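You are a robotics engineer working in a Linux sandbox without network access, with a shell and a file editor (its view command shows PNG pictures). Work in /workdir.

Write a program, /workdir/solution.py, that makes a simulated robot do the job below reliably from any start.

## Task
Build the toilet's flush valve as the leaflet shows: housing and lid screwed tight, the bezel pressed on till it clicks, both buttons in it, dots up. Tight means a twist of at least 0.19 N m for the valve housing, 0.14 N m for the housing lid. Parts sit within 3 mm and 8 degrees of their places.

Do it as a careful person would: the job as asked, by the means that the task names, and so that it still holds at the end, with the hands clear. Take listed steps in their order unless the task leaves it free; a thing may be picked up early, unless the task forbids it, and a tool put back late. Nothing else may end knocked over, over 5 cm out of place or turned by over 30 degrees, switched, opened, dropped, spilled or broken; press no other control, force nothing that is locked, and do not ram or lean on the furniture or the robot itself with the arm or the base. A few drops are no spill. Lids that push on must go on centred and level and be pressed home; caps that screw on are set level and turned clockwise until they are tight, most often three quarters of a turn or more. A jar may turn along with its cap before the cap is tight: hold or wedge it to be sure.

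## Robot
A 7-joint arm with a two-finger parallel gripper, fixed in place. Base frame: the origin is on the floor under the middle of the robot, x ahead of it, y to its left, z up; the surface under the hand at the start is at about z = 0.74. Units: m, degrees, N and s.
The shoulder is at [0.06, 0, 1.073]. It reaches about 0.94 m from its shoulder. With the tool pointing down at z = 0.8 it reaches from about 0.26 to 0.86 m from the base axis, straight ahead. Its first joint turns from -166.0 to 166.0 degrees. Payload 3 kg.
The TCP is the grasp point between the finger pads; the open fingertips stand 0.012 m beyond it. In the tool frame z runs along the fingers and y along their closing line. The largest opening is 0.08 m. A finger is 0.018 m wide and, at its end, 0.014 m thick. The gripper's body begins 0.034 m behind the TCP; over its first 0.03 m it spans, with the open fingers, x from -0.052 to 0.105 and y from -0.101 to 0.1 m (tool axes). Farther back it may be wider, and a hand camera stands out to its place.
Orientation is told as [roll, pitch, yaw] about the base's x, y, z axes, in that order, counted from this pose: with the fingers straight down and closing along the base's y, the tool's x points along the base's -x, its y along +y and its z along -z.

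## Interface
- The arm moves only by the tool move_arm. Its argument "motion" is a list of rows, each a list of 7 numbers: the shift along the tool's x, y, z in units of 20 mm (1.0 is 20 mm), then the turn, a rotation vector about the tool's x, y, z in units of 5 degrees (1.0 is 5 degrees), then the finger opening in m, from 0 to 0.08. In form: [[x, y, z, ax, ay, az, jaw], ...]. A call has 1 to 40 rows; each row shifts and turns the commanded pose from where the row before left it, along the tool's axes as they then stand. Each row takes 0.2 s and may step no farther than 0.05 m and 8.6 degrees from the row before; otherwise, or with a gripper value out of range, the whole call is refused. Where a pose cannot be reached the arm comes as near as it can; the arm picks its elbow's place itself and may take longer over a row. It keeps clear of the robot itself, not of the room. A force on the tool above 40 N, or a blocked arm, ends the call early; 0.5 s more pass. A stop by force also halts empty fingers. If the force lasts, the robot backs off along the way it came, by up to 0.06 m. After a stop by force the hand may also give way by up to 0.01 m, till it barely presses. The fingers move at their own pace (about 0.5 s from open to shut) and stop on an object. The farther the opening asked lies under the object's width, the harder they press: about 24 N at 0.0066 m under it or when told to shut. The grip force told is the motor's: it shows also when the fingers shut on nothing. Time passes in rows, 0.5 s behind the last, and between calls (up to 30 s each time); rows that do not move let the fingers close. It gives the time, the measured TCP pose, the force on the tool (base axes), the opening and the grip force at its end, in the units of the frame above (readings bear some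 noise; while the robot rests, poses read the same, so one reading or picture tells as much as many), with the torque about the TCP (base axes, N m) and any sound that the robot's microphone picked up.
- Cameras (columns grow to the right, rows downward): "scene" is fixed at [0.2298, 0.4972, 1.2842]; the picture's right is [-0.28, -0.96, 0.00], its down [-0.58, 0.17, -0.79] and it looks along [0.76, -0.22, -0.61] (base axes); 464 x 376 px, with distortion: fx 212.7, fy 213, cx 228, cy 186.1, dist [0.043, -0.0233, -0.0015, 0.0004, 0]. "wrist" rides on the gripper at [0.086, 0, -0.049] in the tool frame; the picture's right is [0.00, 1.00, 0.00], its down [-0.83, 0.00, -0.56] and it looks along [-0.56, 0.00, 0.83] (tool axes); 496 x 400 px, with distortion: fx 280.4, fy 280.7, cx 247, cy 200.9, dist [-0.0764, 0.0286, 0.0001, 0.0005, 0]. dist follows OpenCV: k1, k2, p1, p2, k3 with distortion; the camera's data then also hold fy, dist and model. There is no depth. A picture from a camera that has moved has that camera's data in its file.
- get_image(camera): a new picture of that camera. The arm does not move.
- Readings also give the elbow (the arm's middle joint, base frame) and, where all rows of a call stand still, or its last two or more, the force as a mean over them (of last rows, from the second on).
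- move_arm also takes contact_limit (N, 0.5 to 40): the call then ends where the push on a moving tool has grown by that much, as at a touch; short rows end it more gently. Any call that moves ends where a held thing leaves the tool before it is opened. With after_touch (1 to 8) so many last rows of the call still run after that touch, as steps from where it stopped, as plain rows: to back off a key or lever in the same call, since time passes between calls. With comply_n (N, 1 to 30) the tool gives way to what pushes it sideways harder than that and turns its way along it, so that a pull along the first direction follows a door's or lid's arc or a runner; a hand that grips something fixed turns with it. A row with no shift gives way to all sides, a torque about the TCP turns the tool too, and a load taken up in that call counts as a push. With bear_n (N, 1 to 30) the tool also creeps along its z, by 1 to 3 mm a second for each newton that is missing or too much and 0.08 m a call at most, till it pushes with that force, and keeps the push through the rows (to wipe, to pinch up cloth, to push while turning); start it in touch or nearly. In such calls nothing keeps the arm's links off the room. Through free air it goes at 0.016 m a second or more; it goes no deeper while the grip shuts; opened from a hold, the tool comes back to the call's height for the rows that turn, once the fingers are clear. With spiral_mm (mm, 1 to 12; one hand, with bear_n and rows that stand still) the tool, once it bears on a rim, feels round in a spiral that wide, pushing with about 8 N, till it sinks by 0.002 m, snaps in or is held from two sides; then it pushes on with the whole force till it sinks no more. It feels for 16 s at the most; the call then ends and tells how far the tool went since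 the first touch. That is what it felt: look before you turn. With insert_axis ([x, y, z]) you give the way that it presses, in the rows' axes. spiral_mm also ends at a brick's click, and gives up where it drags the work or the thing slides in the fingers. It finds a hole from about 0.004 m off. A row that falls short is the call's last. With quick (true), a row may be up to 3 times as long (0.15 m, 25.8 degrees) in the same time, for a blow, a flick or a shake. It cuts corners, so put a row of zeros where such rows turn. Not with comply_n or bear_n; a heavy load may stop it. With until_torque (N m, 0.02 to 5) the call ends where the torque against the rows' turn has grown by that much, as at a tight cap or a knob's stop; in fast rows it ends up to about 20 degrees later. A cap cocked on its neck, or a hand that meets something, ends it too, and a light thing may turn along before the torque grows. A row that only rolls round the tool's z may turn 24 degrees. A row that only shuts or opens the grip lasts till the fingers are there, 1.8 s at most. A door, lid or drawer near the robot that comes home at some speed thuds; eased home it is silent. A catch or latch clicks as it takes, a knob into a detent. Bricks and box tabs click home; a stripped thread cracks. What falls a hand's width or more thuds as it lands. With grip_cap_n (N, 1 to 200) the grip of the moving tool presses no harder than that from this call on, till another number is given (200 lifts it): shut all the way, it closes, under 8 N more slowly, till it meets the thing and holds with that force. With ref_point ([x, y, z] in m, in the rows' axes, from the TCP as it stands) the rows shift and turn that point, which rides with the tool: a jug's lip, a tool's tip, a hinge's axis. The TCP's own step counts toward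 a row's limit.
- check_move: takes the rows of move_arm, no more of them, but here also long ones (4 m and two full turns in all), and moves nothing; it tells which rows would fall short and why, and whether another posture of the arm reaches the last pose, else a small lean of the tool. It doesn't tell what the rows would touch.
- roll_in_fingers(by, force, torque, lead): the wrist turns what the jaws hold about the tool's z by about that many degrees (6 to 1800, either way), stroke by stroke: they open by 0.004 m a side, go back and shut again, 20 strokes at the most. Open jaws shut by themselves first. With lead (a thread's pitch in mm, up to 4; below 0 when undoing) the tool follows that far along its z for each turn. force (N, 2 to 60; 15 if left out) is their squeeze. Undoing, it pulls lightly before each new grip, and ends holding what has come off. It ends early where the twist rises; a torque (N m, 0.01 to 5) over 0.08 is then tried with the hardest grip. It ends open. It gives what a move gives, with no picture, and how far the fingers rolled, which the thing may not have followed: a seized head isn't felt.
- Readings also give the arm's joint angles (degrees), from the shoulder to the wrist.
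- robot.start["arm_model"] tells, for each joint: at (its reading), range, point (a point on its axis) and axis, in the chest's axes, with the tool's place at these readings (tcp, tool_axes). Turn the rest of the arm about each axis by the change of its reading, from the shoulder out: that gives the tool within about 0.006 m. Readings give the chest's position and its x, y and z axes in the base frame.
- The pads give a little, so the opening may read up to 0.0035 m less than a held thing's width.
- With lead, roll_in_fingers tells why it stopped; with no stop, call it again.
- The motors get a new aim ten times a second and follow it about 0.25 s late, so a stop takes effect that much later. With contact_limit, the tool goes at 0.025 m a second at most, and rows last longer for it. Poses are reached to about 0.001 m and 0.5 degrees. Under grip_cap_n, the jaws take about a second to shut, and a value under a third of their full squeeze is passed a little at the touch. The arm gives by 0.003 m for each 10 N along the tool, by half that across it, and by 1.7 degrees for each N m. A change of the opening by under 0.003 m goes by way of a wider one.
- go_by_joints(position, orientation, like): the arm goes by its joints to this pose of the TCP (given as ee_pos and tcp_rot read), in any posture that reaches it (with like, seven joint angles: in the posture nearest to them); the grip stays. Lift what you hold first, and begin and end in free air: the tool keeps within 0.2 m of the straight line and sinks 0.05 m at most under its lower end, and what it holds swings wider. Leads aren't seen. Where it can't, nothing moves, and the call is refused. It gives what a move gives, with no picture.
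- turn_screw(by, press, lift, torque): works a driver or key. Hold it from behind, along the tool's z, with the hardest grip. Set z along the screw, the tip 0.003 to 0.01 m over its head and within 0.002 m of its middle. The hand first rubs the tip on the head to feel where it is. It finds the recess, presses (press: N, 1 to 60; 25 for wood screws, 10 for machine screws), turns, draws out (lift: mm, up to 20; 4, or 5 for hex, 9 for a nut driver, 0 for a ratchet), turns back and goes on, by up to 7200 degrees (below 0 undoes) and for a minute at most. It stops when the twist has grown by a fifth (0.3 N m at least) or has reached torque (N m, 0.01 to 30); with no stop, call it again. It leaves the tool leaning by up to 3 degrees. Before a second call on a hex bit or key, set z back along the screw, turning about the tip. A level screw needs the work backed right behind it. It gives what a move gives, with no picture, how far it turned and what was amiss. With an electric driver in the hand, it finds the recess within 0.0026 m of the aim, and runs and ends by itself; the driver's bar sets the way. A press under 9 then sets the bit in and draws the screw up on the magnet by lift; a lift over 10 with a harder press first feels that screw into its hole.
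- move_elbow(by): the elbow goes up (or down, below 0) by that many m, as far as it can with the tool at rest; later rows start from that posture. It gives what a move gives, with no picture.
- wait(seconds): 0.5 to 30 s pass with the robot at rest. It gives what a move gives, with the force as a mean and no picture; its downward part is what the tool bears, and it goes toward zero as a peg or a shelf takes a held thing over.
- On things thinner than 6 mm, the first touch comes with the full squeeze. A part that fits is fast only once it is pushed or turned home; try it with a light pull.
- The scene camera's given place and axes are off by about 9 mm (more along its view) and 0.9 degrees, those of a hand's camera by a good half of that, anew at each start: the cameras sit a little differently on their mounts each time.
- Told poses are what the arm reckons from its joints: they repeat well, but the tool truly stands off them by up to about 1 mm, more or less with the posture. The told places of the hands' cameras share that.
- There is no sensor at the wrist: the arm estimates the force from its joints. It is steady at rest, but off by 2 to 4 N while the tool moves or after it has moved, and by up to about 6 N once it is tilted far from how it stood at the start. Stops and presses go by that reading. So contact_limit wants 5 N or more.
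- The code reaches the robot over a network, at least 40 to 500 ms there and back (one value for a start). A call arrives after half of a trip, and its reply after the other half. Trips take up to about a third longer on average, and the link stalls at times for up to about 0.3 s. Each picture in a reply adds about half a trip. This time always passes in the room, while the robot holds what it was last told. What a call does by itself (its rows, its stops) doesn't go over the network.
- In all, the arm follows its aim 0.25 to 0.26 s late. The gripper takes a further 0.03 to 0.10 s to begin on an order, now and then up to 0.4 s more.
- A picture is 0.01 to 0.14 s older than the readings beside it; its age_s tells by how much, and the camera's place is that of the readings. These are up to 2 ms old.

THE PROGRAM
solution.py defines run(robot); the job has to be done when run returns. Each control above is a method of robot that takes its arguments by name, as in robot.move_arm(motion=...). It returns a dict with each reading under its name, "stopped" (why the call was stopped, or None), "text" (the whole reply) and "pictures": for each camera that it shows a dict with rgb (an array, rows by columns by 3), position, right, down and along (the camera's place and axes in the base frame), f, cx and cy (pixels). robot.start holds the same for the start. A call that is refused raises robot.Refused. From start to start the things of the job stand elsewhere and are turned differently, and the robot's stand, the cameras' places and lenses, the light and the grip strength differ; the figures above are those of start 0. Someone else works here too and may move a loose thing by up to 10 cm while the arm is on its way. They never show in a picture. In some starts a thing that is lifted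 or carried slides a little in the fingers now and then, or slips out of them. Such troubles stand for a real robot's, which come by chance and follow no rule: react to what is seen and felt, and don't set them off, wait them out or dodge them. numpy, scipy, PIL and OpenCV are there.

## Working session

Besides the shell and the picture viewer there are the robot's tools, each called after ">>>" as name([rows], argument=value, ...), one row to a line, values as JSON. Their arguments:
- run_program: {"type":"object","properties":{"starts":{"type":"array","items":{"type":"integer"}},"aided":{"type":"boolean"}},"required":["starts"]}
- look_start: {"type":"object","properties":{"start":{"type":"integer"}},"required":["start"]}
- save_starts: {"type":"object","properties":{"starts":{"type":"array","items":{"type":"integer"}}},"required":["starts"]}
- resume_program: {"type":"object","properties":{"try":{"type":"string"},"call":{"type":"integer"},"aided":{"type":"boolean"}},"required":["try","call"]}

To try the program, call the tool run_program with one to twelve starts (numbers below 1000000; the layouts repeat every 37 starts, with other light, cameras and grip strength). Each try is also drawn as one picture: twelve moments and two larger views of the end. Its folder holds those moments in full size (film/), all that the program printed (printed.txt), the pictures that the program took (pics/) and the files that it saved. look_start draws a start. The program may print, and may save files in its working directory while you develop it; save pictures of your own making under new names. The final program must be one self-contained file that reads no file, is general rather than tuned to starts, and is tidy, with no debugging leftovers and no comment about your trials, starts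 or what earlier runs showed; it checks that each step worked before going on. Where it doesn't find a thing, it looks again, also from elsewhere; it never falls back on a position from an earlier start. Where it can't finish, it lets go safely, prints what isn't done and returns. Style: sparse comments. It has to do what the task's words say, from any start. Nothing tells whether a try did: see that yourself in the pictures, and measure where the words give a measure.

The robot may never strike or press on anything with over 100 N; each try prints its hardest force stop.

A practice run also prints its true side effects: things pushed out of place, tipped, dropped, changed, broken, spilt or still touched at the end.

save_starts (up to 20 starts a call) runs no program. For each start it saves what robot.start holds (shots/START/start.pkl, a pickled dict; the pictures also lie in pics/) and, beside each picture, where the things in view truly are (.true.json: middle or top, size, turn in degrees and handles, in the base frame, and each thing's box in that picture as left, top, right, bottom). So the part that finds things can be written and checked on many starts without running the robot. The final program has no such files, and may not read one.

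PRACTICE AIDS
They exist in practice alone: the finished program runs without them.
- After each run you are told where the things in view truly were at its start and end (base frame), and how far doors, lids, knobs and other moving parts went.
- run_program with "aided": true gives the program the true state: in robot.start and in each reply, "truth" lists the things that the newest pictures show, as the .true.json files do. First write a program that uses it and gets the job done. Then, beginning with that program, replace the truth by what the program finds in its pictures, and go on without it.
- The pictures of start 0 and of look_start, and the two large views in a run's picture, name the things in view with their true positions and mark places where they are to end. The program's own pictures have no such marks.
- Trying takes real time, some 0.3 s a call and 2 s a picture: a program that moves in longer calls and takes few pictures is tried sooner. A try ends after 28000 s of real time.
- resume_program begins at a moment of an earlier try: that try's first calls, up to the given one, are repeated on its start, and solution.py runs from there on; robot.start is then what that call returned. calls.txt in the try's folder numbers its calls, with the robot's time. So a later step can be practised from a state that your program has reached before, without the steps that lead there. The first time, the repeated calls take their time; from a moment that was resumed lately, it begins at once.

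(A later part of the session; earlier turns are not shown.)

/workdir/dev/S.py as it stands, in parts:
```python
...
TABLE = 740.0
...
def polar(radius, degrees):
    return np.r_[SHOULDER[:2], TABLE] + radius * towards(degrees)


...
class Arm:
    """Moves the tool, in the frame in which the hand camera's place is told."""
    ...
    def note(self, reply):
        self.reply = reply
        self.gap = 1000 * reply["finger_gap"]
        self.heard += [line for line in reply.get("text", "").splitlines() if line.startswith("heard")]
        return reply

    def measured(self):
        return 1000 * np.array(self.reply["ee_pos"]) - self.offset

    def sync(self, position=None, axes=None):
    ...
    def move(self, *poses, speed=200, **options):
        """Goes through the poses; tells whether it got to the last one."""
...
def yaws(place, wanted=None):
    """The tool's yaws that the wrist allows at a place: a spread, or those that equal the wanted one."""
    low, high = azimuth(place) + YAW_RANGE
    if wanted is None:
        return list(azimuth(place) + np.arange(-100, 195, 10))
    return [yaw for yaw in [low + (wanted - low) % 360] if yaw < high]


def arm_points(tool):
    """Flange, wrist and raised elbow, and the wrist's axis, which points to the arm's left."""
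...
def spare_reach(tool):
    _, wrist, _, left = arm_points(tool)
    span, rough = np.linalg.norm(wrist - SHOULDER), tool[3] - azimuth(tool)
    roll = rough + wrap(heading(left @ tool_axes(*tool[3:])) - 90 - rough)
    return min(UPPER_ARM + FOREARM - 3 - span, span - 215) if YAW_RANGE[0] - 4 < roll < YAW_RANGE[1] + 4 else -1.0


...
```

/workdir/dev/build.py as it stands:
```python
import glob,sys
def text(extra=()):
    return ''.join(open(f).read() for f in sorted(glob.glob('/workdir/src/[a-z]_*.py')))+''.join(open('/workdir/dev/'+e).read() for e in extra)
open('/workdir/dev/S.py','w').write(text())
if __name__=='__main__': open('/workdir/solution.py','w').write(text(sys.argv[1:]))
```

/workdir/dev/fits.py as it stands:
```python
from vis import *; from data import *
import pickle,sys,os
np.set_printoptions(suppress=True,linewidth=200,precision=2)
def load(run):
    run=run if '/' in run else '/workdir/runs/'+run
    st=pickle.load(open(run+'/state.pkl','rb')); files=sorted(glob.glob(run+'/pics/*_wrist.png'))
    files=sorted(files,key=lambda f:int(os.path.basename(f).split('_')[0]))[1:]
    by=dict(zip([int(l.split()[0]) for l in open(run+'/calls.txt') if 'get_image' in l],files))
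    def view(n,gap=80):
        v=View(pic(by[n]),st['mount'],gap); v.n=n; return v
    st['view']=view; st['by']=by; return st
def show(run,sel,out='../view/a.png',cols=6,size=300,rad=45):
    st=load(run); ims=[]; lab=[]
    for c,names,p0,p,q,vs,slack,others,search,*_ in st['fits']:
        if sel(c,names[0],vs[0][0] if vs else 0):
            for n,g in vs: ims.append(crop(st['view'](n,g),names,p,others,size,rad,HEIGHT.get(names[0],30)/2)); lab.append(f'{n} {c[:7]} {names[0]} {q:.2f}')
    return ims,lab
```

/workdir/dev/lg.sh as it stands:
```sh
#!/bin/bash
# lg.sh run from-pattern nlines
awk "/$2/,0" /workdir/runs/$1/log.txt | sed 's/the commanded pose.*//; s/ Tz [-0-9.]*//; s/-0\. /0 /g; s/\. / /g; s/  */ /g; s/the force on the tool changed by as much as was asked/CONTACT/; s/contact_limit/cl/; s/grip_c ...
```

```bash
cd /workdir; dev/lg.sh 018_start10 "=== drop large" 130 190
```

```text
=== drop large
> pick large 
 grasp 0 [618 -42 769 77 0.] True [0 0 0.]
 #173 t=383 stay {'cap': 200} [621.2 363.4 833.7] [ 0 0 -46.] F [-2 0 -2.] gap 58.1 0.1 
 #174 t=388 mv18 [617.4 -43.2 834.2] [ 0 0 77.] F [-1 2 -1.] gap 58.1 0.0 
 noticed washer[483.2 49.3 0 ] large[619.3 -34.8 77.4]
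 #177 t=391 mv1 [616.4 -42.2 824.7] [ 0 0 78.] F [0 2 0.] gap 58.1 0.2 
 #178 t=394 mv2 {'cl': 12} [616.6 -41.9 768.9] [ 0 0 78.] F [-1 1 2.] gap 58.1 0.0 
 fit@close_on #180 ['large'] d [-0.08 0.63 0 0 0 0.29] q=0.41
 #181 t=397 mv1 {'cl': 12} [616.4 -42.1 769 ] [ 0 0 78.] F [0 1 1.] gap 58.1 0.1 
 #182 t=398 stay {'cap': 200} [616.3 -42.2 768.9] [0 0 78.] F [0 0 0.] gap 41.1 26.3 
 fit@close_on #184 ['large'] d [-0.85 -0.03 0.23 0 0 -0.61] q=0.49
 fit@close_on #184 ['large'] d [-0.86 -0.02 0.22 0 0 -0.63] q=0.49
 #185 t=401 mv2 [616.3 -42.4 788.9] [ 0 0 78.] F [ 1 0 -1.] gap 41.1 26.2 
 #186 t=403 mv2 [616.4 -41.8 839.3] [ 0 0 78.] F [0 1 -2.] gap 41.1 26.4 
 #187 t=406 mv14 [560.4 -59.2 800.6] [ 0 66 104.] F [1 1 0.] gap 41.1 26.0 
 #188 t=408 stay {'cap': 200} [560.3 -59.3 800.7] [ 0 66 104.] F [1 1 0.] gap 55.3 0.0 
 #189 t=410 mv5 [561 -59 881.1] [ 0 66 104.] F [ 1 2 -1.] gap 55.3 0.0 
> tidy_up 
 #190 t=412 stay {'cap': 200} [560.9 -58.9 881 ] [ 0 66 104.] F [ 1 2 -0.] gap 80.1 0.1 
> search large 
 #191 t=417 mv20 [ 542.6 -56.8 1034.2] [ 0 22 -7.] F [-1 1 -1.] gap 80.1 0.0 
 #194 t=422 mv14 [ 558.1 -78.3 1033.1] [0 22 83.] F [ 0 3 -1.] gap 80.1 0.1 
 #197 t=427 mv14 [ 579.1 -60.9 1033.3] [ 0 22 173.] F [ 1 -2 -1.] gap 80.1 0.1 
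 noticed washer[483.2 49.3 0 ] tube[683.3 29.7 0 ] blue[454.1 249 0 ] lid[ 563.1 -171.6 0 ]
 leads [559 -65.]
 noticed
 made out q=0.39 [560 -66 753.] [102 90 -0.]
> study large 
 #200 t=446 mv9 [619.9 -74.8 900.2] [ 0 -5 173.] F [0 0 -2.] gap 80.1 0.1 
 #203 t=452 mv14 [ 551.9 -127 898.6] [0 -5 82.] F [ 0 1 -1.] gap 80.1 0.2 
 #206 t=457 mv14 [498.5 -59.3 899.7] [ 0 -5 -8.] F [0 0 0.] gap 80.1 0.0 
 #209 t=462 mv14 [567.3 -4.4 899.4] [ 0 -5 -98.] F [-1 -1 -1.] gap 80.1 0.0 
 leads [558 -66.]
 made out q=0.20 [561 -66 753.] [102 90 -0.]
 studied large False truth [([0.56, -0.067, 0.753], 12.0, 90)]
 #212 t=478 mv31 [ 355.1 372.4 1033.1] [0 20 92.] F [ 1 0 -2.] gap 80.1 0.0 
 #215 t=482 mv12 [ 513.9 126.6 1032.9] [ 0 20 16.] F [-2 0 -0.] gap 80.1 0.0 
 #218 t=487 mv12 [ 507.7 -166.3 1033 ] [ 0 20 -60.] F [-1 1 -0.] gap 80.1 0.0 
 #221 t=491 mv8 [ 718.5 -170 1026.5] [ 0 12 -14.] F [-1 1 -1.] gap 80.1 0.1 
 #224 t=496 mv11 [ 713.8 182.5 1026.3] [0 12 16.] F [ 0 1 -2.] gap 80.1 0.0 
 #227 t=501 mv10 [ 534.8 485 1027.2] [ 0 12 46.] F [ 0 -1 -2.] gap 80.1 0.0 
 #230 t=508 mv25 [ 601.2 551.9 1033.7] [ 0 26 -135.] F [0 0 -1.] gap 80.1 0.0 
 #233 t=513 mv12 [ 807.1 209 1034.3] [ 0 25 -164.] F [0 1 -1.] gap 80.1 0.0 
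 #236 t=518 mv12 [ 807.8 -193.3 1033.5] [ 0 25 166.] F [ 0 0 -1.] gap 80.1 0.2 
 noticed washer[482.7 49.3 0 ] tube[682.7 29.5 0 ] blue[453.9 248.4 0 ] green[737.9 279.7 0 ] housing[473 433 0.] lid[ 562.6 -171.5 0 ] bezel[507.5 331.1 206.2] small[617.6 368.3 313.4]
 leads [559 -65.] [ 282 -514.] [406 842.]
 noticed
 made out q=0.22 [560 -65 753.] [103 90 -0.]
> study large 
 #239 t=544 mv11 [620.9 -72.3 899.8] [ 0 -5 172.] F [ 0 -1 -0.] gap 80.1 0.1 
 #242 t=549 mv14 [ 552.3 -126.6 899.6] [ 0 -5 82.] F [ 0 2 -1.] gap 80.1 0.1 
 #245 t=554 mv14 [497.5 -57.5 899.5] [ 0 -5 -7.] F [ 0 -2 -0.] gap 80.1 0.0 
 #248 t=559 mv14 [567.4 -4.1 900.5] [ 0 -5 -97.] F [-2 0 -1.] gap 80.1 0.1 
 leads [558 -66.]
 made out q=0.19 [561 -66 753.] [102 90 -0.]
 studied large False truth [([0.56, -0.067, 0.753], 12.0, 90)]
 #251 t=574 mv15 [ 267.7 -355.3 1022.1] [ 0 22 -59.] F [0 2 -2.] gap 80.1 0.0 
 #254 t=578 mv7 [ 399.9 -233.7 1024.3] [ 0 22 -35.] F [-2 -1 -1.] gap 80.1 0.0 
 #257 t=582 mv7 [ 470.9 -32.2 1023.8] [0 22 -4.] F [-2 0 -2.] gap 80.1 0.1 
 #260 t=586 mv9 [ 394.8 239.9 1024 ] [0 22 36.] F [ 0 0 -1.] gap 80.1 0.1 
 #263 t=590 mv7 [ 230.2 376 1024.3] [ 0 22 66.] F [0 0 -1.] gap 80.1 0.2 
 #266 t=594 mv7 [ 54.2 412.4 1023.9] [ 0 22 91.] F [ 1 0 -2.] gap 80.1 0.1 
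 #269 t=599 mv12 [ 239.6 634.7 1024.3] [ 0 22 166.] F [-1 0 0.] gap 80.1 0.0 
 #272 t=603 mv9 [ 491.8 499.5 1024 ] [ 0 22 141.] F [0 1 -1.] gap 80.1 0.1 
 #275 t=607 mv8 [ 652 290 1023.2] [ 0 22 118.] F [-2 1 -1.] gap 80.1 0.0 
 #278 t=611 mv9 [ 718.7 23.1 1022.6] [0 22 93.] F [ 1 2 -2.] gap 80.1 0.0 
 #281 t=616 mv8 [ 676.7 -235.4 1024.8] [0 22 70.] F [-1 1 -1.] gap 80.1 0.0 
 #284 t=621 mv9 [ 519 -475.3 1023.1] [ 0 22 46.] F [0 3 -0.] gap 80.1 0.1 
 noticed washer[483.1 49.4 0 ] tube[682.9 29.4 0 ] blue[454.2 248.4 0 ] green[738.2 279.9 0 ] housing[472.9 433 0 ] lid[ 563.2 -171.8 0 ] bezel[507.8 331 206.4] small[617.8 368.6 313.9]
 leads [563 -65.]
 noticed
 made out q=0.34 [561 -66 753.] [102 90 -0.]
> study large 
 #287 t=658 mv21 [620.1 -73.5 900.1] [ 0 -5 173.] F [-1 1 -0.] gap 80.1 0.1 
 #290 t=663 mv14 [ 552.2 -128.2 899.9] [0 -5 83.] F [ 1 2 -0.] gap 80.1 0.0 
 #293 t=668 mv14 [499 -57.5 899.8] [ 0 -5 -7.] F [1 0 0.] gap 80.1 0.0 
 #296 t=673 mv14 [567.9 -5.8 899.2] [ 0 -5 -98.] F [0 2 -1.] gap 80.1 0.1 
 leads [558 -66.]
 made out q=0.20 [560 -66 753.] [103 90 -0.]
 studied large False truth [([0.56, -0.067, 0.753], 12.0, 90)]
!! trouble the large is not to be found
> tidy_up 
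=== drop small
> pick small 
 grasp 0 [621 365 769 -46 0.] True [ 0 0 360.]
 #299 t=685 stay {'cap': 200} [567.9 -5.8 899.1] [ 0 -5 -98.] F [0 2 -1.] gap 53.0 0.0 
 #300 t=688 mv12 [620.1 365.4 833.6] [ 0 0 -46.] F [0 1 1.] gap 53.0 0.0 
 noticed green[737.8 279.4 0 ] small[617.5 368.3 314.1]
 #303 t=692 mv1 [620.4 364.9 824.5] [ 0 0 -46.] F [-2 0 1.] gap 53.0 0.1 
 #304 t=695 mv2 {'cl': 12} [620.9 365.2 769.8] [ 0 0 -46.] F [ 1 1 -0.] gap 53.0 0.0 
 fit@close_on #306 ['small'] d [ 0.29 0.11 0 0 0 -0.26] q=0.40
 #307 t=697 mv1 {'cl': 12} [620.8 365.2 769.8] [ 0 0 -46.] F [ 1 0 -1.] gap 53.0 0.1 
 #308 t=699 stay {'cap': 200} [620.8 365.1 769.8] [ 0 0 -46.] F [ 1 0 -1.] gap 36.2 26.3 
 fit@close_on #310 ['small'] d [ 0.42 0.71 0.24 0 0 0 ] q=0.43
 fit@close_on #310 ['small'] d [ 0.44 0.71 0.23 0 0 -0.04] q=0.43
 #311 t=702 mv2 [620.6 365 789.5] [ 0 0 -46.] F [-1 0 -2.] gap 36.2 26.3 
 #312 t=703 mv2 [621 364.5 838.7] [ 0 0 -46.] F [ 0 1 -1.] gap 36.2 26.3 
 #313 t=708 mv19 [621.4 336.1 829.8] [ 0 -55 71.] F [ 0 0 -1.] gap 36.2 26.9 
 #314 t=710 stay {'cap': 200} [621.3 336.2 829.8] [ 0 -55 71.] F [ 0 0 -1.] gap 50.2 0.0 
 #315 t=711 mv5 [620.1 336.1 909.8] [ 0 -55 71.] F [ 0 -1 0.] gap 50.2 0.0 
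> tidy_up 
 #316 t=713 stay {'cap': 200} [620.3 336 909.8] [ 0 -55 71.] F [ 0 -1 0.] gap 80.1 0.1 
> search small 
 #317 t=715 mv15 [ 618.7 334.2 1033 ] [ 0 -47 66.] F [0 0 0.] gap 80.1 0.0 out of reach, approached as far as the arm can: row 5 (row 5: joint 5, 6, 7 at its end (1 is at the shoulder); shor
 #318 t=716 mv13 [ 617.7 334.6 1032.9] [ -1 -46 67.] F [-1 1 -0.] gap 80.1 0.0 out of reach, approached as far as the arm can: row 2 (row 2: joint 5, 6, 7 at its end (1 is at the shoulder); 
 #319 t=718 mv22 [ 617.4 334.6 1032.6] [ 0 -47 66.] F [-1 1 -0.] gap 80.1 0.0 out of reach, approached as far as the arm can: row 2 (row 2: joint 5, 6, 7 at its end (1 is at the shoulder); s
 #320 t=719 mv11 [ 612.6 334.3 1031.6] [ -1 -46 67.] F [ 0 0 -0.] gap 80.1 0.0 out of reach, approached as far as the arm can: row 2 (row 2: joint 5, 6, 7 at its end (1 is at the shoulder); 
 #321 t=720 mv13 [ 606 325.1 1030.7] [ 0 -44 64.] F [-1 1 0.] gap 80.1 0.0 out of reach, approached as far as the arm can: row 2 (row 2: joint 6, 7 at its end (1 is at the shoulder); short b
 #322 t=722 mv20 [ 596.6 279.1 1031.4] [ 0 -38 53.] F [-1 0 0.] gap 80.1 0.1 out of reach, approached as far as the arm can: row 3 (row 3: joint 6, 7 at its end (1 is at the shoulder); short
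 #323 t=723 mv13 [ 597.9 268.6 1029.3] [ 0 -38 51.] F [-1 1 0.] gap 80.1 0.0 out of reach, approached as far as the arm can: row 2 (row 2: joint 6, 7 at its end (1 is at the shoulder); short
 #324 t=724 mv10 [ 598.7 268 1029.1] [ 0 -38 51.] F [0 2 0.] gap 80.1 0.1 out of reach, approached as far as the arm can: row 2 (row 2: joint 6, 7 at its end (1 is at the shoulder); short by
 #325 t=726 mv9 [ 597.4 270.1 1027.1] [ 0 -38 51.] F [0 0 1.] gap 80.1 0.1 out of reach, approached as far as the arm can: row 2 (row 2: joint 6, 7 at its end (1 is at the shoulder); short b
 #326 t=727 mv26 [ 595.6 270 1033.2] [ 0 -38 51.] F [ 0 0 -1.] gap 80.1 0.0 out of reach, approached as far as the arm can: row 2 (row 2: joint 6, 7 at its end (1 is at the shoulder); short 
 #327 t=728 mv22 [ 595.6 269.9 1033.1] [ 0 -38 51.] F [ 0 1 -1.] gap 80.1 0.2 out of reach, approached as far as the arm can: row 2 (row 2: joint 6, 7 at its end (1 is at the shoulder); shor
 #328 t=730 mv19 [ 596.2 267.4 1033.8] [ -1 -38 52.] F [ 0 1 -1.] gap 80.1 0.1 out of reach, approached as far as the arm can: row 2 (row 2: joint 6, 7 at its end (1 is at the shoulder); sho
 #329 t=731 mv18 [ 580.6 237.7 1032.1] [ 0 -36 46.] F [-1 0 1.] gap 80.1 0.0 out of reach, approached as far as the arm can: row 2 (row 2: joint 6, 7 at its end (1 is at the shoulder); short
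 #330 t=732 mv15 [ 576 228.5 1030 ] [ 0 -35 45.] F [ 1 0 -0.] gap 80.1 0.0 out of reach, approached as far as the arm can: row 2 (row 2: joint 6, 7 at its end (1 is at the shoulder); short b
 #331 t=734 mv12 [ 574.2 225 1029.4] [ 0 -35 44.] F [0 1 -2.] gap 80.1 0.1 out of reach, approached as far as the arm can: row 2 (row 2: joint 6, 7 at its end (1 is at the shoulder); short b
 #332 t=735 mv10 [ 572.7 224.7 1028.6] [ 0 -35 44.] F [ 1 1 -2.] gap 80.1 0.1 out of reach, approached as far as the arm can: row 2 (row 2: joint 6, 7 at its end (1 is at the shoulder); shor
 #333 t=736 mv11 [ 566.7 227.2 1026.4] [ 0 -34 44.] F [ 0 0 -1.] gap 80.1 0.0 out of reach, approached as far as the arm can: row 2 (row 2: joint 6, 7 at its end (1 is at the shoulder); shor
 #334 t=738 mv15 [ 557 230.4 1025.7] [ 0 -34 45.] F [ 1 -1 -2.] gap 80.1 0.1 out of reach, approached as far as the arm can: row 2 (row 2: joint 6, 7 at its end (1 is at the shoulder); short
 #335 t=739 mv19 [ 549.6 237.8 1023.7] [ -1 -33 47.] F [1 0 0.] gap 80.1 0.1 out of reach, approached as far as the arm can: row 2 (row 2: joint 6, 7 at its end (1 is at the shoulder); short
 #336 t=740 mv16 [ 549.5 238.9 1022.5] [ 0 -33 48.] F [0 0 -1.] gap 80.1 0.0 out of reach, approached as far as the arm can: row 2 (row 2: joint 6, 7 at its end (1 is at the shoulder); short
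 #337 t=742 mv14 [ 549 239.4 1023.3] [ 0 -33 48.] F [ 1 1 -0.] gap 80.1 0.0 out of reach, approached as far as the arm can: row 2 (row 2: joint 6, 7 at its end (1 is at the shoulder); short 
 #338 t=743 mv11 [ 549.9 237 1021.8] [ 0 -33 48.] F [0 2 0.] gap 80.1 0.0 out of reach, approached as far as the arm can: row 2 (row 2: joint 6, 7 at its end (1 is at the shoulder); short by
 #339 t=744 mv14 [ 549.8 234.5 1022.9] [ 0 -33 48.] F [ 0 1 -1.] gap 80.1 0.0 out of reach, approached as far as the arm can: row 2 (row 2: joint 6, 7 at its end (1 is at the shoulder); shor
 #340 t=746 mv19 [ 549.1 223.6 1021.5] [ 0 -33 48.] F [-1 2 0.] gap 80.1 0.1 out of reach, approached as far as the arm can: row 2 (row 2: joint 6, 7 at its end (1 is at the shoulder); short
!! trouble the small is not to be found
> tidy_up 
```

```bash
cd /workdir; cat > dev/j1.py <<'E'
import pickle,sys,numpy as np
np.set_printoptions(suppress=True,linewidth=200)
s=pickle.load(open(f'/workdir/runs/{sys.argv[1]}/state.pkl','rb'))
a,b=int(sys.argv[2]),int(sys.argv[3]); last=None
for n,p,r,j in s['joints']:
    j=np.array(j)
    if a<=n<=b and (last is None or np.abs(j-last).max()>12):
        print(n,(1000*np.array(p)).round(),np.round(r),j.round()); last=j
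E
python3 dev/j1.py 018_start3 1 500 | awk 'NR%2==0' | tail -75; echo; python3 dev/j1.py 018_start10 296 330; cat dev/fk.py; cat dev/g6.py; cat dev/g7.py
```

```text
4 [ 391.  345. 1032.] [ 0. 20. 86.] [ 40.  -0.  10. 122. -12.  74. -31.]
10 [ 491. -205. 1033.] [ -0.  20. -66.] [ -3.  -0. -27. 123.  12.  74.  31.]
16 [ 732.  122. 1028.] [-0. 12. 10.] [16. 35. -9. 73.  4. 84. -2.]
22 [ 649.  501. 1035.] [   0.   25. -139.] [  16.   34.   30.   88.  -26.   38. -166.]
28 [ 790. -260. 1034.] [ -0.  25. 160.] [ -31.   32.   14.   89.  -10.   36. -174.]
32 [632. 100. 946.] [   0.   10. -175.] [ -18.   13.   28.  127.  -13.   32. -166.]
38 [556.  89. 888.] [ 0. -0. 10.] [  2.  10.   8. 137.  -2.  33.   1.]
45 [508. 418. 835.] [-0. -0. 49.] [ 24.  32.  20. 113. -18.  37.   6.]
62 [ 507.  396. 1033.] [ 0. 22. 42.] [  2.  34.  51.  87. -22.  93.  15.]
68 [ 537.  421. 1034.] [  -0.   22. -138.] [ -33.   44.   84.  116.  -63.   50. -142.]
74 [607. 255. 900.] [  0.  -5. 121.] [-32.  42.  61. 113. -40.  53. -71.]
80 [543. 360. 900.] [ -0.  -5. -59.] [  8.  26.  31. 114. -25.  47. 113.]
96 [554. 349. 782.] [  0. -35. 176.] [ -14.   76.   63.   83.  -40.   83. -123.]
115 [541. 348. 790.] [   0.    0. -164.] [ -21.   61.   61.  111.  -68.   55. -120.]
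135 [684. -50. 871.] [  0. -55. -14.] [ -81.   76.   74.  128. -150.   53.   92.]
142 [ 683.  -68. 1034.] [ 0. 22. 86.] [-62.  64.  93.  98. -81. 104. -50.]
151 [554. -78. 900.] [-0. -5. 88.] [-93.  78.  90. 130. -76.  79. -52.]
157 [558.  45. 901.] [  0.  -5. -92.] [-51.  15.  56. 136. -27.  40. 118.]
170 [546. -71. 793.] [-0.  0. 72.] [-70.  42.  55. 133. -62.  38. -38.]
177 [ 537. -132.  901.] [-0. -5. 82.] [-96.  38.  78. 135. -46.  48. -67.]
183 [555.  -9. 900.] [ -0.  -5. -99.] [-109.  -22.  111.  137.   25.   39.   81.]
191 [541. -68. 778.] [ -0. -31. -18.] [-164.  -34.  158.  150.   -4.  -33.   23.]
194 [554.  -9. 900.] [ -0.  -5. -98.] [-104.  -29.  106.  136.   35.   43.   74.]
200 [ 536. -132.  900.] [ 0. -5. 82.] [-78.  15.  61. 138. -14.  37. -89.]
207 [540. -69. 821.] [  0. -15. -18.] [-28.  19.  12. 144. -54.   5.  55.]
219 [518. -71. 845.] [  0.  55. 165.] [ -86.   32.   68.  152. -163.   42.  -40.]
223 [ 546. -211.  784.] [  0.  57. -63.] [-81.  83.  66.  85. -31.  97.  56.]
249 [544. 348. 837.] [  -0.    0. -165.] [ -31.   77.   79.  111.  -81.   75. -117.]
266 [ 525.  337. 1033.] [ 0. 22. 36.] [-22.  64.  90.  90. -52. 109.  35.]
272 [ 558.  360. 1033.] [   0.   22. -144.] [ -39.   80.  102.  119.  -92.   80. -134.]
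278 [550. 324. 900.] [ -0.  -5. 129.] [-37.  80.  88. 113. -78.  82. -55.]
284 [472. 419. 901.] [ -0.  -5. -51.] [  6.  27.  42. 117. -31.  48. 118.]
300 [513. 355. 786.] [ -0.  59. 137.] [ 20.  49.  37. 110. -90.  86. -28.]
326 [ 543. -204.  835.] [  0.   0. -63.] [-55.  23.  30. 132. -23.  30.  56.]
343 [ 496. -170. 1033.] [ -0.  22. -21.] [-59.   2.  38. 119.  -1.  81.   1.]
349 [ 533. -183. 1033.] [ -0.  22. 159.] [ -32.  -12.   11.  146.    6.   24. -185.]
355 [ 524. -224.  901.] [-0. -5. 71.] [ -28.   10.    1.  134.    8.   37. -104.]
361 [ 564. -108.  900.] [  -0.   -5. -109.] [ -8.  10.  -3. 134.  -8.  37. 104.]
368 [ 526. -159. 1032.] [  0.  22. -18.] [-47.   6.  29. 114.  -3.  82.   2.]
374 [ 563. -170. 1033.] [  0.  22. 162.] [ -32.   -8.   14.  142.    4.   24. -184.]
380 [ 585. -143.  900.] [ 0. -5. 82.] [ -26.   14.   10.  128.    4.   39. -101.]
386 [604. -21. 901.] [ -0.  -5. -99.] [  2.  14.  -4. 128.  -6.  39. 102.]
402 [492. -74. 786.] [ -0.  56. -50.] [-10.  41. -11. 109.  30.  86.  10.]
411 [429. -60. 901.] [-0. -5. -9.] [  9. -13. -21. 164. -12.  23.   8.]
417 [551. -80. 900.] [  0.  -5. 171.] [  25.   11.  -34.  134.    9.   43. -187.]
427 [489. -66. 755.] [  0.   0. 130.] [  15.   26.  -17.  145.   35.   12. -165.]
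435 [489. -71. 819.] [  0.   0. 171.] [   6.   13.  -13.  149.    9.   19. -187.]
439 [ 480. -131.  900.] [ 0. -5. 80.] [   4.   -0.  -22.  148.    9.   33. -106.]
445 [500.  -9. 900.] [ -0.  -5. -99.] [-11.  -0.  11. 148.  -9.  34. 106.]
453 [482. -70. 760.] [  0. -32.  -7.] [  90.  -55. -122.  147. -144.   35.   94.]
468 [496. -74. 835.] [ -0.   0. 151.] [  84.  -65. -100.  141.  -81.   64. -110.]
493 [742. 312. 868.] [ 0. -0. 17.] [164. -88. -92.  68. -87.  88.  35.]

296 [568.  -6. 899.] [ -0.  -5. -98.] [-26.  10.  26. 135. -16.  38. 110.]
300 [620. 365. 834.] [ -0.   0. -46.] [  4.  45.  33.  98. -31.  47.  98.]
313 [621. 336. 830.] [  0. -55.  71.] [ -23.   69.   48.   90. -147.  -18.   71.]
315 [620. 336. 910.] [  0. -55.  71.] [ -22.   57.   47.   94. -141.  -22.   75.]
317 [ 619.  334. 1033.] [  0. -47.  66.] [ -13.   38.   44.   86. -164.  -33.  119.]
322 [ 597.  279. 1031.] [ -0. -38.  53.] [   6.   21.   12.   99. -147.  -33.  120.]
329 [ 581.  238. 1032.] [  0. -36.  46.] [  16.   15.   -4.  107. -142.  -33.  119.]
import build,pickle
from S import *
np.set_printoptions(suppress=True,precision=0,linewidth=200)
M=pickle.load(open('/workdir/shots/0/start.pkl','rb'))['arm_model']
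def fk(q):
    P=1000*np.array(M['point']+[M['tcp']])+[0,0,1073]; A=np.array(M['axis']+list(M['tool_axes']))
    for i in range(7):
        R=Rotation.from_rotvec(np.radians(q[i]-M['at'][i])*A[i]).as_matrix(); o=P[i].copy()
        P[i+1:]=(P[i+1:]-o)@R.T+o; A[i+1:]=A[i+1:]@R.T
    return P,A
def ap2(tool,k):
    way = tool_axes(*tool[3:])[:, 2]
    flange = tool[:3] - WRIST_BACK * way
    back = SHOULDER + k*UP - flange
    return flange + WRIST_ASIDE * unit(back - (back @ way) * way)
if __name__=='__main__':
  for yaw,t,z,q in ((-90,35,15,(-29,33,5,126,42,46,30)),(-90,55,16,(-35,40,5,116,46,66,23)),(-90,75,38,(-41,48,6,107,48,87,22)),(90,-30,15,(-32,32,10,128,37,39,-146)),(90,-50,42,(-40,35,11,121,42,61,-152))):
    P,A=fk(q); tool=np.r_[520,-130,740+z,yaw,t]; f,w,e=arm_points(tool)
    print(P[7],'wrist',P[5],'model',w,ap2(tool,200),ap2(tool,300),'elbow',P[3],e,'j6 axis',100*A[5])
from fits import *
ims=[];lab=[]
for run in sys.argv[1:]:
    a,b=show(run,lambda c,n,k:c=='made',size=200,rad=50); ims+=a; lab+=b
montage(ims,'../view/a.png',7,1.0,lab); print(len(ims))
from fits import *
for run in sys.argv[1:]:
    st=load(run)
    for c,names,p0,p,q,vs,_,others,*_ in st['fits']:
        if c=='made':
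            j=Job.__new__(Job); j.base=st['base']; j.floor=st['floor']; j.wood=st['wood']; j.built={}; j.loose={k:v for k,v in others[1:]}
            r=j.make_out(names[0],p0,[st['view'](n,g) for n,g in vs]); print(run,vs[0][0],names[0],p0[:2].round(),f'{q:.2f}->{r[0]:.2f}',None if r[1] is None else r[1][3:].round())
```

```bash
cd /workdir/dev; python3 - <<'E'
import pickle
M=pickle.load(open('/workdir/shots/0/start.pkl','rb'))
print(M['arm_model']); print([k for k in M])
E
cat > x_post.py <<'E'

def run(robot):
    np.set_printoptions(suppress=True,precision=0,linewidth=200)
    arm=Arm(robot); rng=np.random.default_rng(1)
    def st(tag):
        r=arm.reply; e=1000*np.array(r['elbow']); m=arm_points(arm.pose)[2]
        ex=[l for l in r['text'].split('\n') if l.split(':')[0] not in('t','ee_pos','tcp_rot','wrist_force','torque','finger_gap','grasp_force','joint angles','elbow','chest position','chest axes','mean force',"joints allow a turn about the tool's z of") and l.strip()]
        print(tag,round(r['t']),arm.pose,np.array(r['joint angles']),'elb',round(np.linalg.norm(e-m)),round(e[2]-m[2]),' '.join(ex)[:150])
    for k in range(12):
        p=polar(rng.uniform(450,650),rng.uniform(-30,30)); p[2]=TABLE+190
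        g=np.r_[p,rng.choice(yaws(p)),rng.choice([-32,-25,0,22,45,55])]
        if spare_reach(g)<10: continue
        arm.move(g); st('mv')
        arm.note(robot.move_elbow(by=0.3)); st('  el')
    arm.move(np.r_[500,0,TABLE+400,0,0]); st('home')
    arm.note(robot.go_by_joints(position=arm.reply['ee_pos'],orientation=arm.reply['tcp_rot'],like=robot.start['joint angles'])); st('gbj')
E
python3 build.py x_post.py; python3 g6.py 018_start10
```

```text
{'at': [2.18, -11.6, -0.06, 138.24, -0.04, 53.34, 2.1], 'range': [[-164.0, 164.0], [-99.0, 99.0], [-164.0, 164.0], [6.0, 174.0], [-164.0, 164.0], [-33.0, 179.0], [-209.0, 119.0]], 'point': [[0.06, 0.0, 0.0], [0.06, 0.0, 0.0], [-0.0035, -0.0024, 0.3096], [0.0773, 0.0006, 0.3261], [0.4344, 0.0139, 0.1632], [0.4344, 0.0139, 0.1632], [0.5224, 0.0171, 0.0562]], 'axis': [[0.0, 0.0, 1.0], [-0.038, 0.9993, 0.0], [-0.2009, -0.0076, 0.9796], [-0.0371, 0.9993, 0.0002], [0.8018, 0.0299, -0.5968], [-0.0375, 0.9993, -0.0004], [0.0003, -0.0004, -1.0]], 'slides': [False, False, False, False, False, False, False], 'tcp': [0.5224, 0.0171, -0.0438], 'tool_axes': [[-1.0, -0.0008, -0.0003], [-0.0008, 1.0, -0.0004], [0.0003, -0.0004, -1.0]]}
['stopped', 'text', 't', 'ee_pos', 'tcp_rot', 'wrist_force', 'torque', 'finger_gap', 'grasp_force', 'joint angles', 'elbow', 'chest position', 'chest axes', 'pictures', 'arm_model']
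39
```

>>> run_program(starts=[3], aided=true)

```text
start 3: the program ran to its end; ended at 53 s after 24 calls; force stops 0; side effects: none; picture: runs/019_start3/film.png
truly, at the start (base frame, m): seal washer middle [0.725, 0.175, 0.744], turned 167.0 degrees; overflow tube middle [0.674, 0.271, 0.784], turned 20.0 degrees; blue float middle [0.512, 0.252, 0.755], turned 67.0 degrees; green float middle [0.618, -0.144, 0.75], turned -101.0 degrees; large flush button middle [0.717, -0.034, 0.753], turned 72.0 degrees; small flush button middle [0.507, 0.416, 0.753], turned 48.0 degrees; valve housing middle [0.473, 0.097, 0.786], turned -161.0 degrees; housing lid middle [0.779, -0.194, 0.757], turned 167.0 degrees; button bezel middle [0.752, 0.332, 0.757], turned 112.0 degrees
truly, at the end (base frame, m): seal washer middle [0.725, 0.175, 0.744], turned 167.0 degrees; overflow tube middle [0.674, 0.271, 0.784], turned 20.0 degrees; blue float middle [0.512, 0.252, 0.755], turned 67.0 degrees; green float middle [0.618, -0.144, 0.75], turned -101.0 degrees; large flush button middle [0.717, -0.034, 0.753], turned 72.0 degrees; small flush button middle [0.507, 0.416, 0.753], turned 48.0 degrees; valve housing middle [0.473, 0.097, 0.786], turned -161.0 degrees; housing lid middle [0.779, -0.194, 0.757], turned 167.0 degrees; button bezel middle [0.752, 0.332, 0.757], turned 112.0 degrees
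[   6.   26.  -20.  106.   11.   50. -167.] elb 38 -4 out of reach, approached as far as the arm can: row 1
mv 8 [673. -58. 930.  85.  22.] [ 37.  29. -41. 111.  -5.  48. -82.] elb 84 -12 
  el 9 [673. -58. 930.  85.  22.] [ 29.  26. -33. 111. -11.  49. -78.] elb 62 -7 out of reach, approached as far as the arm can: row 1
mv 12 [500. 120. 930. 165.  22.] [  38.   -6.  -27.  154.  -49.   16. -109.] elb 17 -1 
  el 13 [500. 120. 930. 165.  22.] [  39.   -6.  -27.  154.  -48.   16. -109.] elb 17 -1 out of reach, approached as far as the arm can: row 1
mv 19 [553. 153. 930. -53. -25.] [ 52.   6. -31. 137. -37.  36. 104.] elb 17 0 
  el 20 [553. 153. 930. -53. -25.] [ 52.   6. -31. 137. -37.  36. 104.] elb 17 0 out of reach, approached as far as the arm can: row 1
mv 23 [ 561. -202.  930.  -12.    0.] [ 17.  13. -39. 128.  13.  42. -19.] elb 44 -4 
  el 24 [ 561. -202.  930.  -12.    0.] [ 17.  13. -39. 128.  13.  42. -19.] elb 44 -4 out of reach, approached as far as the arm can: row 1
mv 27 [ 536. -121.  930. -114.   45.] [ 14.  10. -42. 135.  62.  62.  43.] elb 35 -3 
  el 28 [ 536. -121.  930. -114.   45.] [ 14.  10. -42. 135.  63.  62.  43.] elb 35 -3 out of reach, approached as far as the arm can: row 1
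mv 30 [566.  -8. 930. -71.  55.] [ 14.  27. -33. 113.  52.  93.  28.] elb 64 -9 
  el 31 [566.  -8. 930. -71.  55.] [  6.  25. -24. 113.  49.  90.  30.] elb 44 -5 out of reach, approached as far as the arm can: row 1
mv 34 [685. 150. 930.  -7.  22.] [ 22.  39. -15.  81.  15.  83.  11.] elb 29 -3 
  el 35 [685. 150. 930.  -7.  22.] [ 22.  39. -15.  82.  15.  83.  11.] elb 29 -3 out of reach, approached as far as the arm can: row 1
mv 38 [ 534. -176.  930.  -30.   55.] [ -4.  41. -25.  86.  16. 112.  -3.] elb 56 -9 
  el 39 [ 534. -176.  930.  -30.   55.] [-12.  39. -14.  87.  12. 111.   1.] elb 32 -3 out of reach, approached as far as the arm can: row 1
mv 41 [ 569. -217.  930.   -3.   22.] [ -8.  23. -14. 107.  -2.  71. -18.] elb 24 -1 
  el 42 [ 569. -217.  930.   -3.   22.] [ -8.  23. -14. 108.  -2.  71. -18.] elb 24 -1 out of reach, approached as far as the arm can: row 1
mv 46 [661.  71. 930. 137.  55.] [ 17.  17.  -2. 125. -90.  43. -48.] elb 4 -1 
  el 47 [661.  71. 930. 137.  55.] [ 16.  17.  -2. 125. -90.  43. -48.] elb 4 -1 out of reach, approached as far as the arm can: row 1
home 52 [ 500.    0. 1140.    0.    0.] [  4. -21.  -3. 131.  -1.  70.   1.] elb 7 0 
gbj 53 [ 500.    0. 1140.    0.    0.] [ 15. -22. -13. 131.  -5.  71.   4.] elb 29 -1
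```

View /workdir/view/a.png

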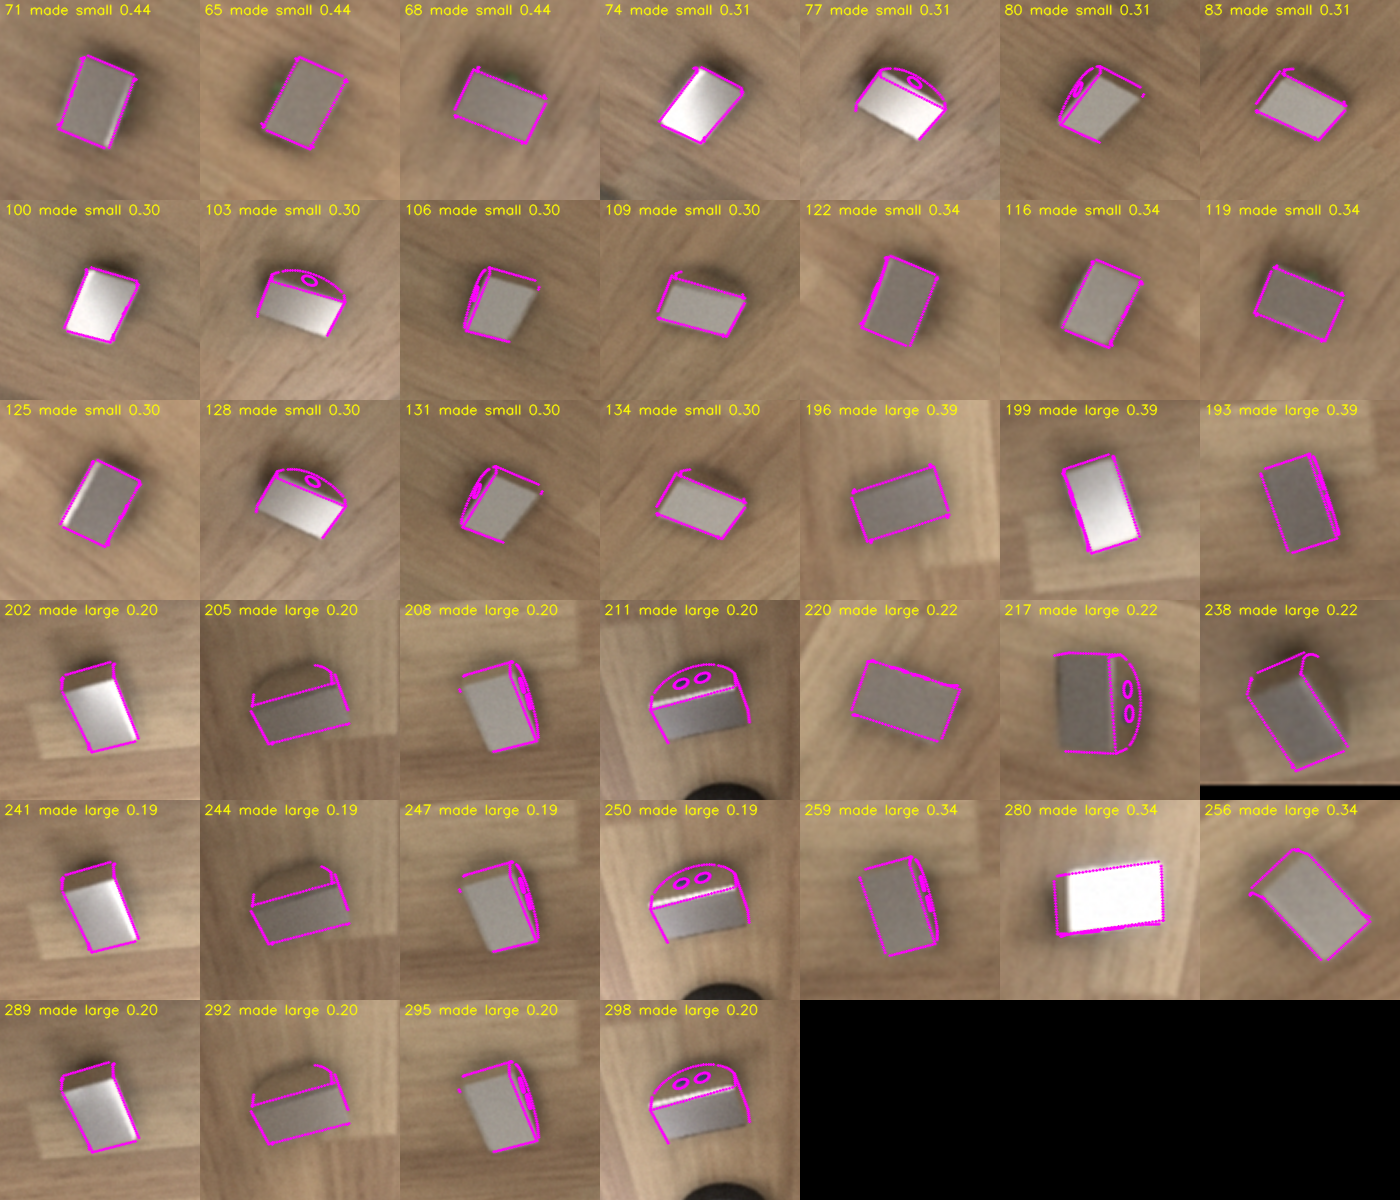

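```bash
cd /workdir/dev; cat > x_post.py <<'E'

def run(robot):
    np.set_printoptions(suppress=True,precision=0,linewidth=200)
    arm=Arm(robot); rng=np.random.default_rng(1)
    def st(tag):
        r=arm.reply; e=1000*np.array(r['elbow']); m=arm_points(arm.pose)[2]
        ex=[l for l in r['text'].split('\n') if l.split(':')[0] not in('t','ee_pos','tcp_rot','wrist_force','torque','finger_gap','grasp_force','joint angles','elbow','chest position','chest axes','mean force',"joints allow a turn about the tool's z of") and l.strip()]
        print(tag,round(r['t']),arm.measured(),np.array(r['joint angles']),'elb',round(np.linalg.norm(e-m)),round(e[2]-m[2]),' '.join(ex)[:50]); return m[2]-e[2]
    for g in ([550,200,930,100,0],[480,-50,900,-60,30]):
        arm.move(np.array(g,float)); st('mv')
        arm.note(robot.move_elbow(by=-0.15)); d=st('  down')
        arm.note(robot.move_elbow(by=d/1000-0.003)); d=st('  up')
        arm.note(robot.move_elbow(by=d/1000)); d=st('  up')
        arm.note(robot.move_elbow(by=-0.12)); d=st('  down')
        arm.note(robot.move_elbow(by=0.3)); d=st('  up.3')
    arm.note(robot.move_elbow(by=-0.2)); d=st('  down')
    arm.move(np.r_[650,200,930,200,0]); st('mv')
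    arm.move(np.r_[650,200,TABLE+400,200,0]); st('up')
    arm.note(robot.go_by_joints(position=[.52,.1,1.14],orientation=[0,0,10],like=[10]+list(robot.start['joint angles'][1:]))); arm.sync(); st('gbj')
    print(arm.pose)
E
python3 build.py x_post.py
```

```text
(no output)
```

>>> run_program(starts=[3], aided=true)

```text
start 3: the program ran to its end; ended at 45 s after 16 calls; force stops 0; side effects: none; picture: runs/020_start3/film.png
truly, at the start (base frame, m): seal washer middle [0.725, 0.175, 0.744], turned 167.0 degrees; overflow tube middle [0.674, 0.271, 0.784], turned 20.0 degrees; blue float middle [0.512, 0.252, 0.755], turned 67.0 degrees; green float middle [0.618, -0.144, 0.75], turned -101.0 degrees; large flush button middle [0.717, -0.034, 0.753], turned 72.0 degrees; small flush button middle [0.507, 0.416, 0.753], turned 48.0 degrees; valve housing middle [0.473, 0.097, 0.786], turned -161.0 degrees; housing lid middle [0.779, -0.194, 0.757], turned 167.0 degrees; button bezel middle [0.752, 0.332, 0.757], turned 112.0 degrees
truly, at the end (base frame, m): seal washer middle [0.725, 0.175, 0.744], turned 167.0 degrees; overflow tube middle [0.674, 0.271, 0.784], turned 20.0 degrees; blue float middle [0.512, 0.252, 0.755], turned 67.0 degrees; green float middle [0.618, -0.144, 0.75], turned -101.0 degrees; large flush button middle [0.717, -0.034, 0.753], turned 72.0 degrees; small flush button middle [0.507, 0.416, 0.753], turned 48.0 degrees; valve housing middle [0.473, 0.097, 0.786], turned -161.0 degrees; housing lid middle [0.779, -0.194, 0.757], turned 167.0 degrees; button bezel middle [0.752, 0.332, 0.757], turned 112.0 degrees
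mv 3 [550. 200. 930.] [ 28.   9.  -6. 130.   1.  41. -79.] elb 5 -1 
  down 6 [550. 200. 930.] [ 101.   61.  -88.  125.   67.   73. -120.] elb 298 -152 
  up 8 [550. 200. 931.] [ 79.  16. -57. 130.  19.  43. -91.] elb 69 -8 
  up 9 [550. 200. 930.] [ 71.  13. -49. 130.  15.  42. -88.] elb 53 -5 
  down 11 [550. 200. 930.] [ 100.   54.  -86.  126.   62.   67. -118.] elb 268 -122 
  up.3 13 [550. 200. 930.] [ 78.  15. -56. 130.  18.  43. -91.] elb 67 -8 out of reach, approached as far as the arm can: ro
mv 18 [480. -50. 901.] [ 60.  29. -77. 134.  48.  76.  11.] elb 149 -37 
  down 20 [479. -50. 900.] [ 65.  67. -90. 131.  70. 105.  -3.] elb 326 -179 
  up 22 [479. -50. 900.] [ 48.  15. -63. 135.  37.  67.  20.] elb 72 -9 
  up 23 [479. -50. 901.] [ 38.  11. -53. 136.  33.  65.  23.] elb 49 -4 
  down 25 [480. -49. 901.] [ 65.  52. -86. 132.  63.  93.   1.] elb 262 -116 
  up.3 27 [480. -50. 901.] [ 35.  10. -49. 136.  32.  64.  23.] elb 42 -3 out of reach, approached as far as the arm can: ro
  down 30 [480. -49. 901.] [ 65.  71. -91. 131.  72. 108.  -4.] elb 343 -198 
mv 37 [650. 200. 931.] [  74.   43.  -64.  107.   44.   60. -208.] elb 165 -54 
up 39 [ 650.  200. 1141.] [  74.   23.  -67.   93.   22.   78. -195.] elb 87 -17 
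gbj 44 [ 520.  100. 1140.] [ 11. -16.   1. 126.   0.  70.   2.] elb 2 0 
[ 520.  100. 1140.   10.    0.]
```

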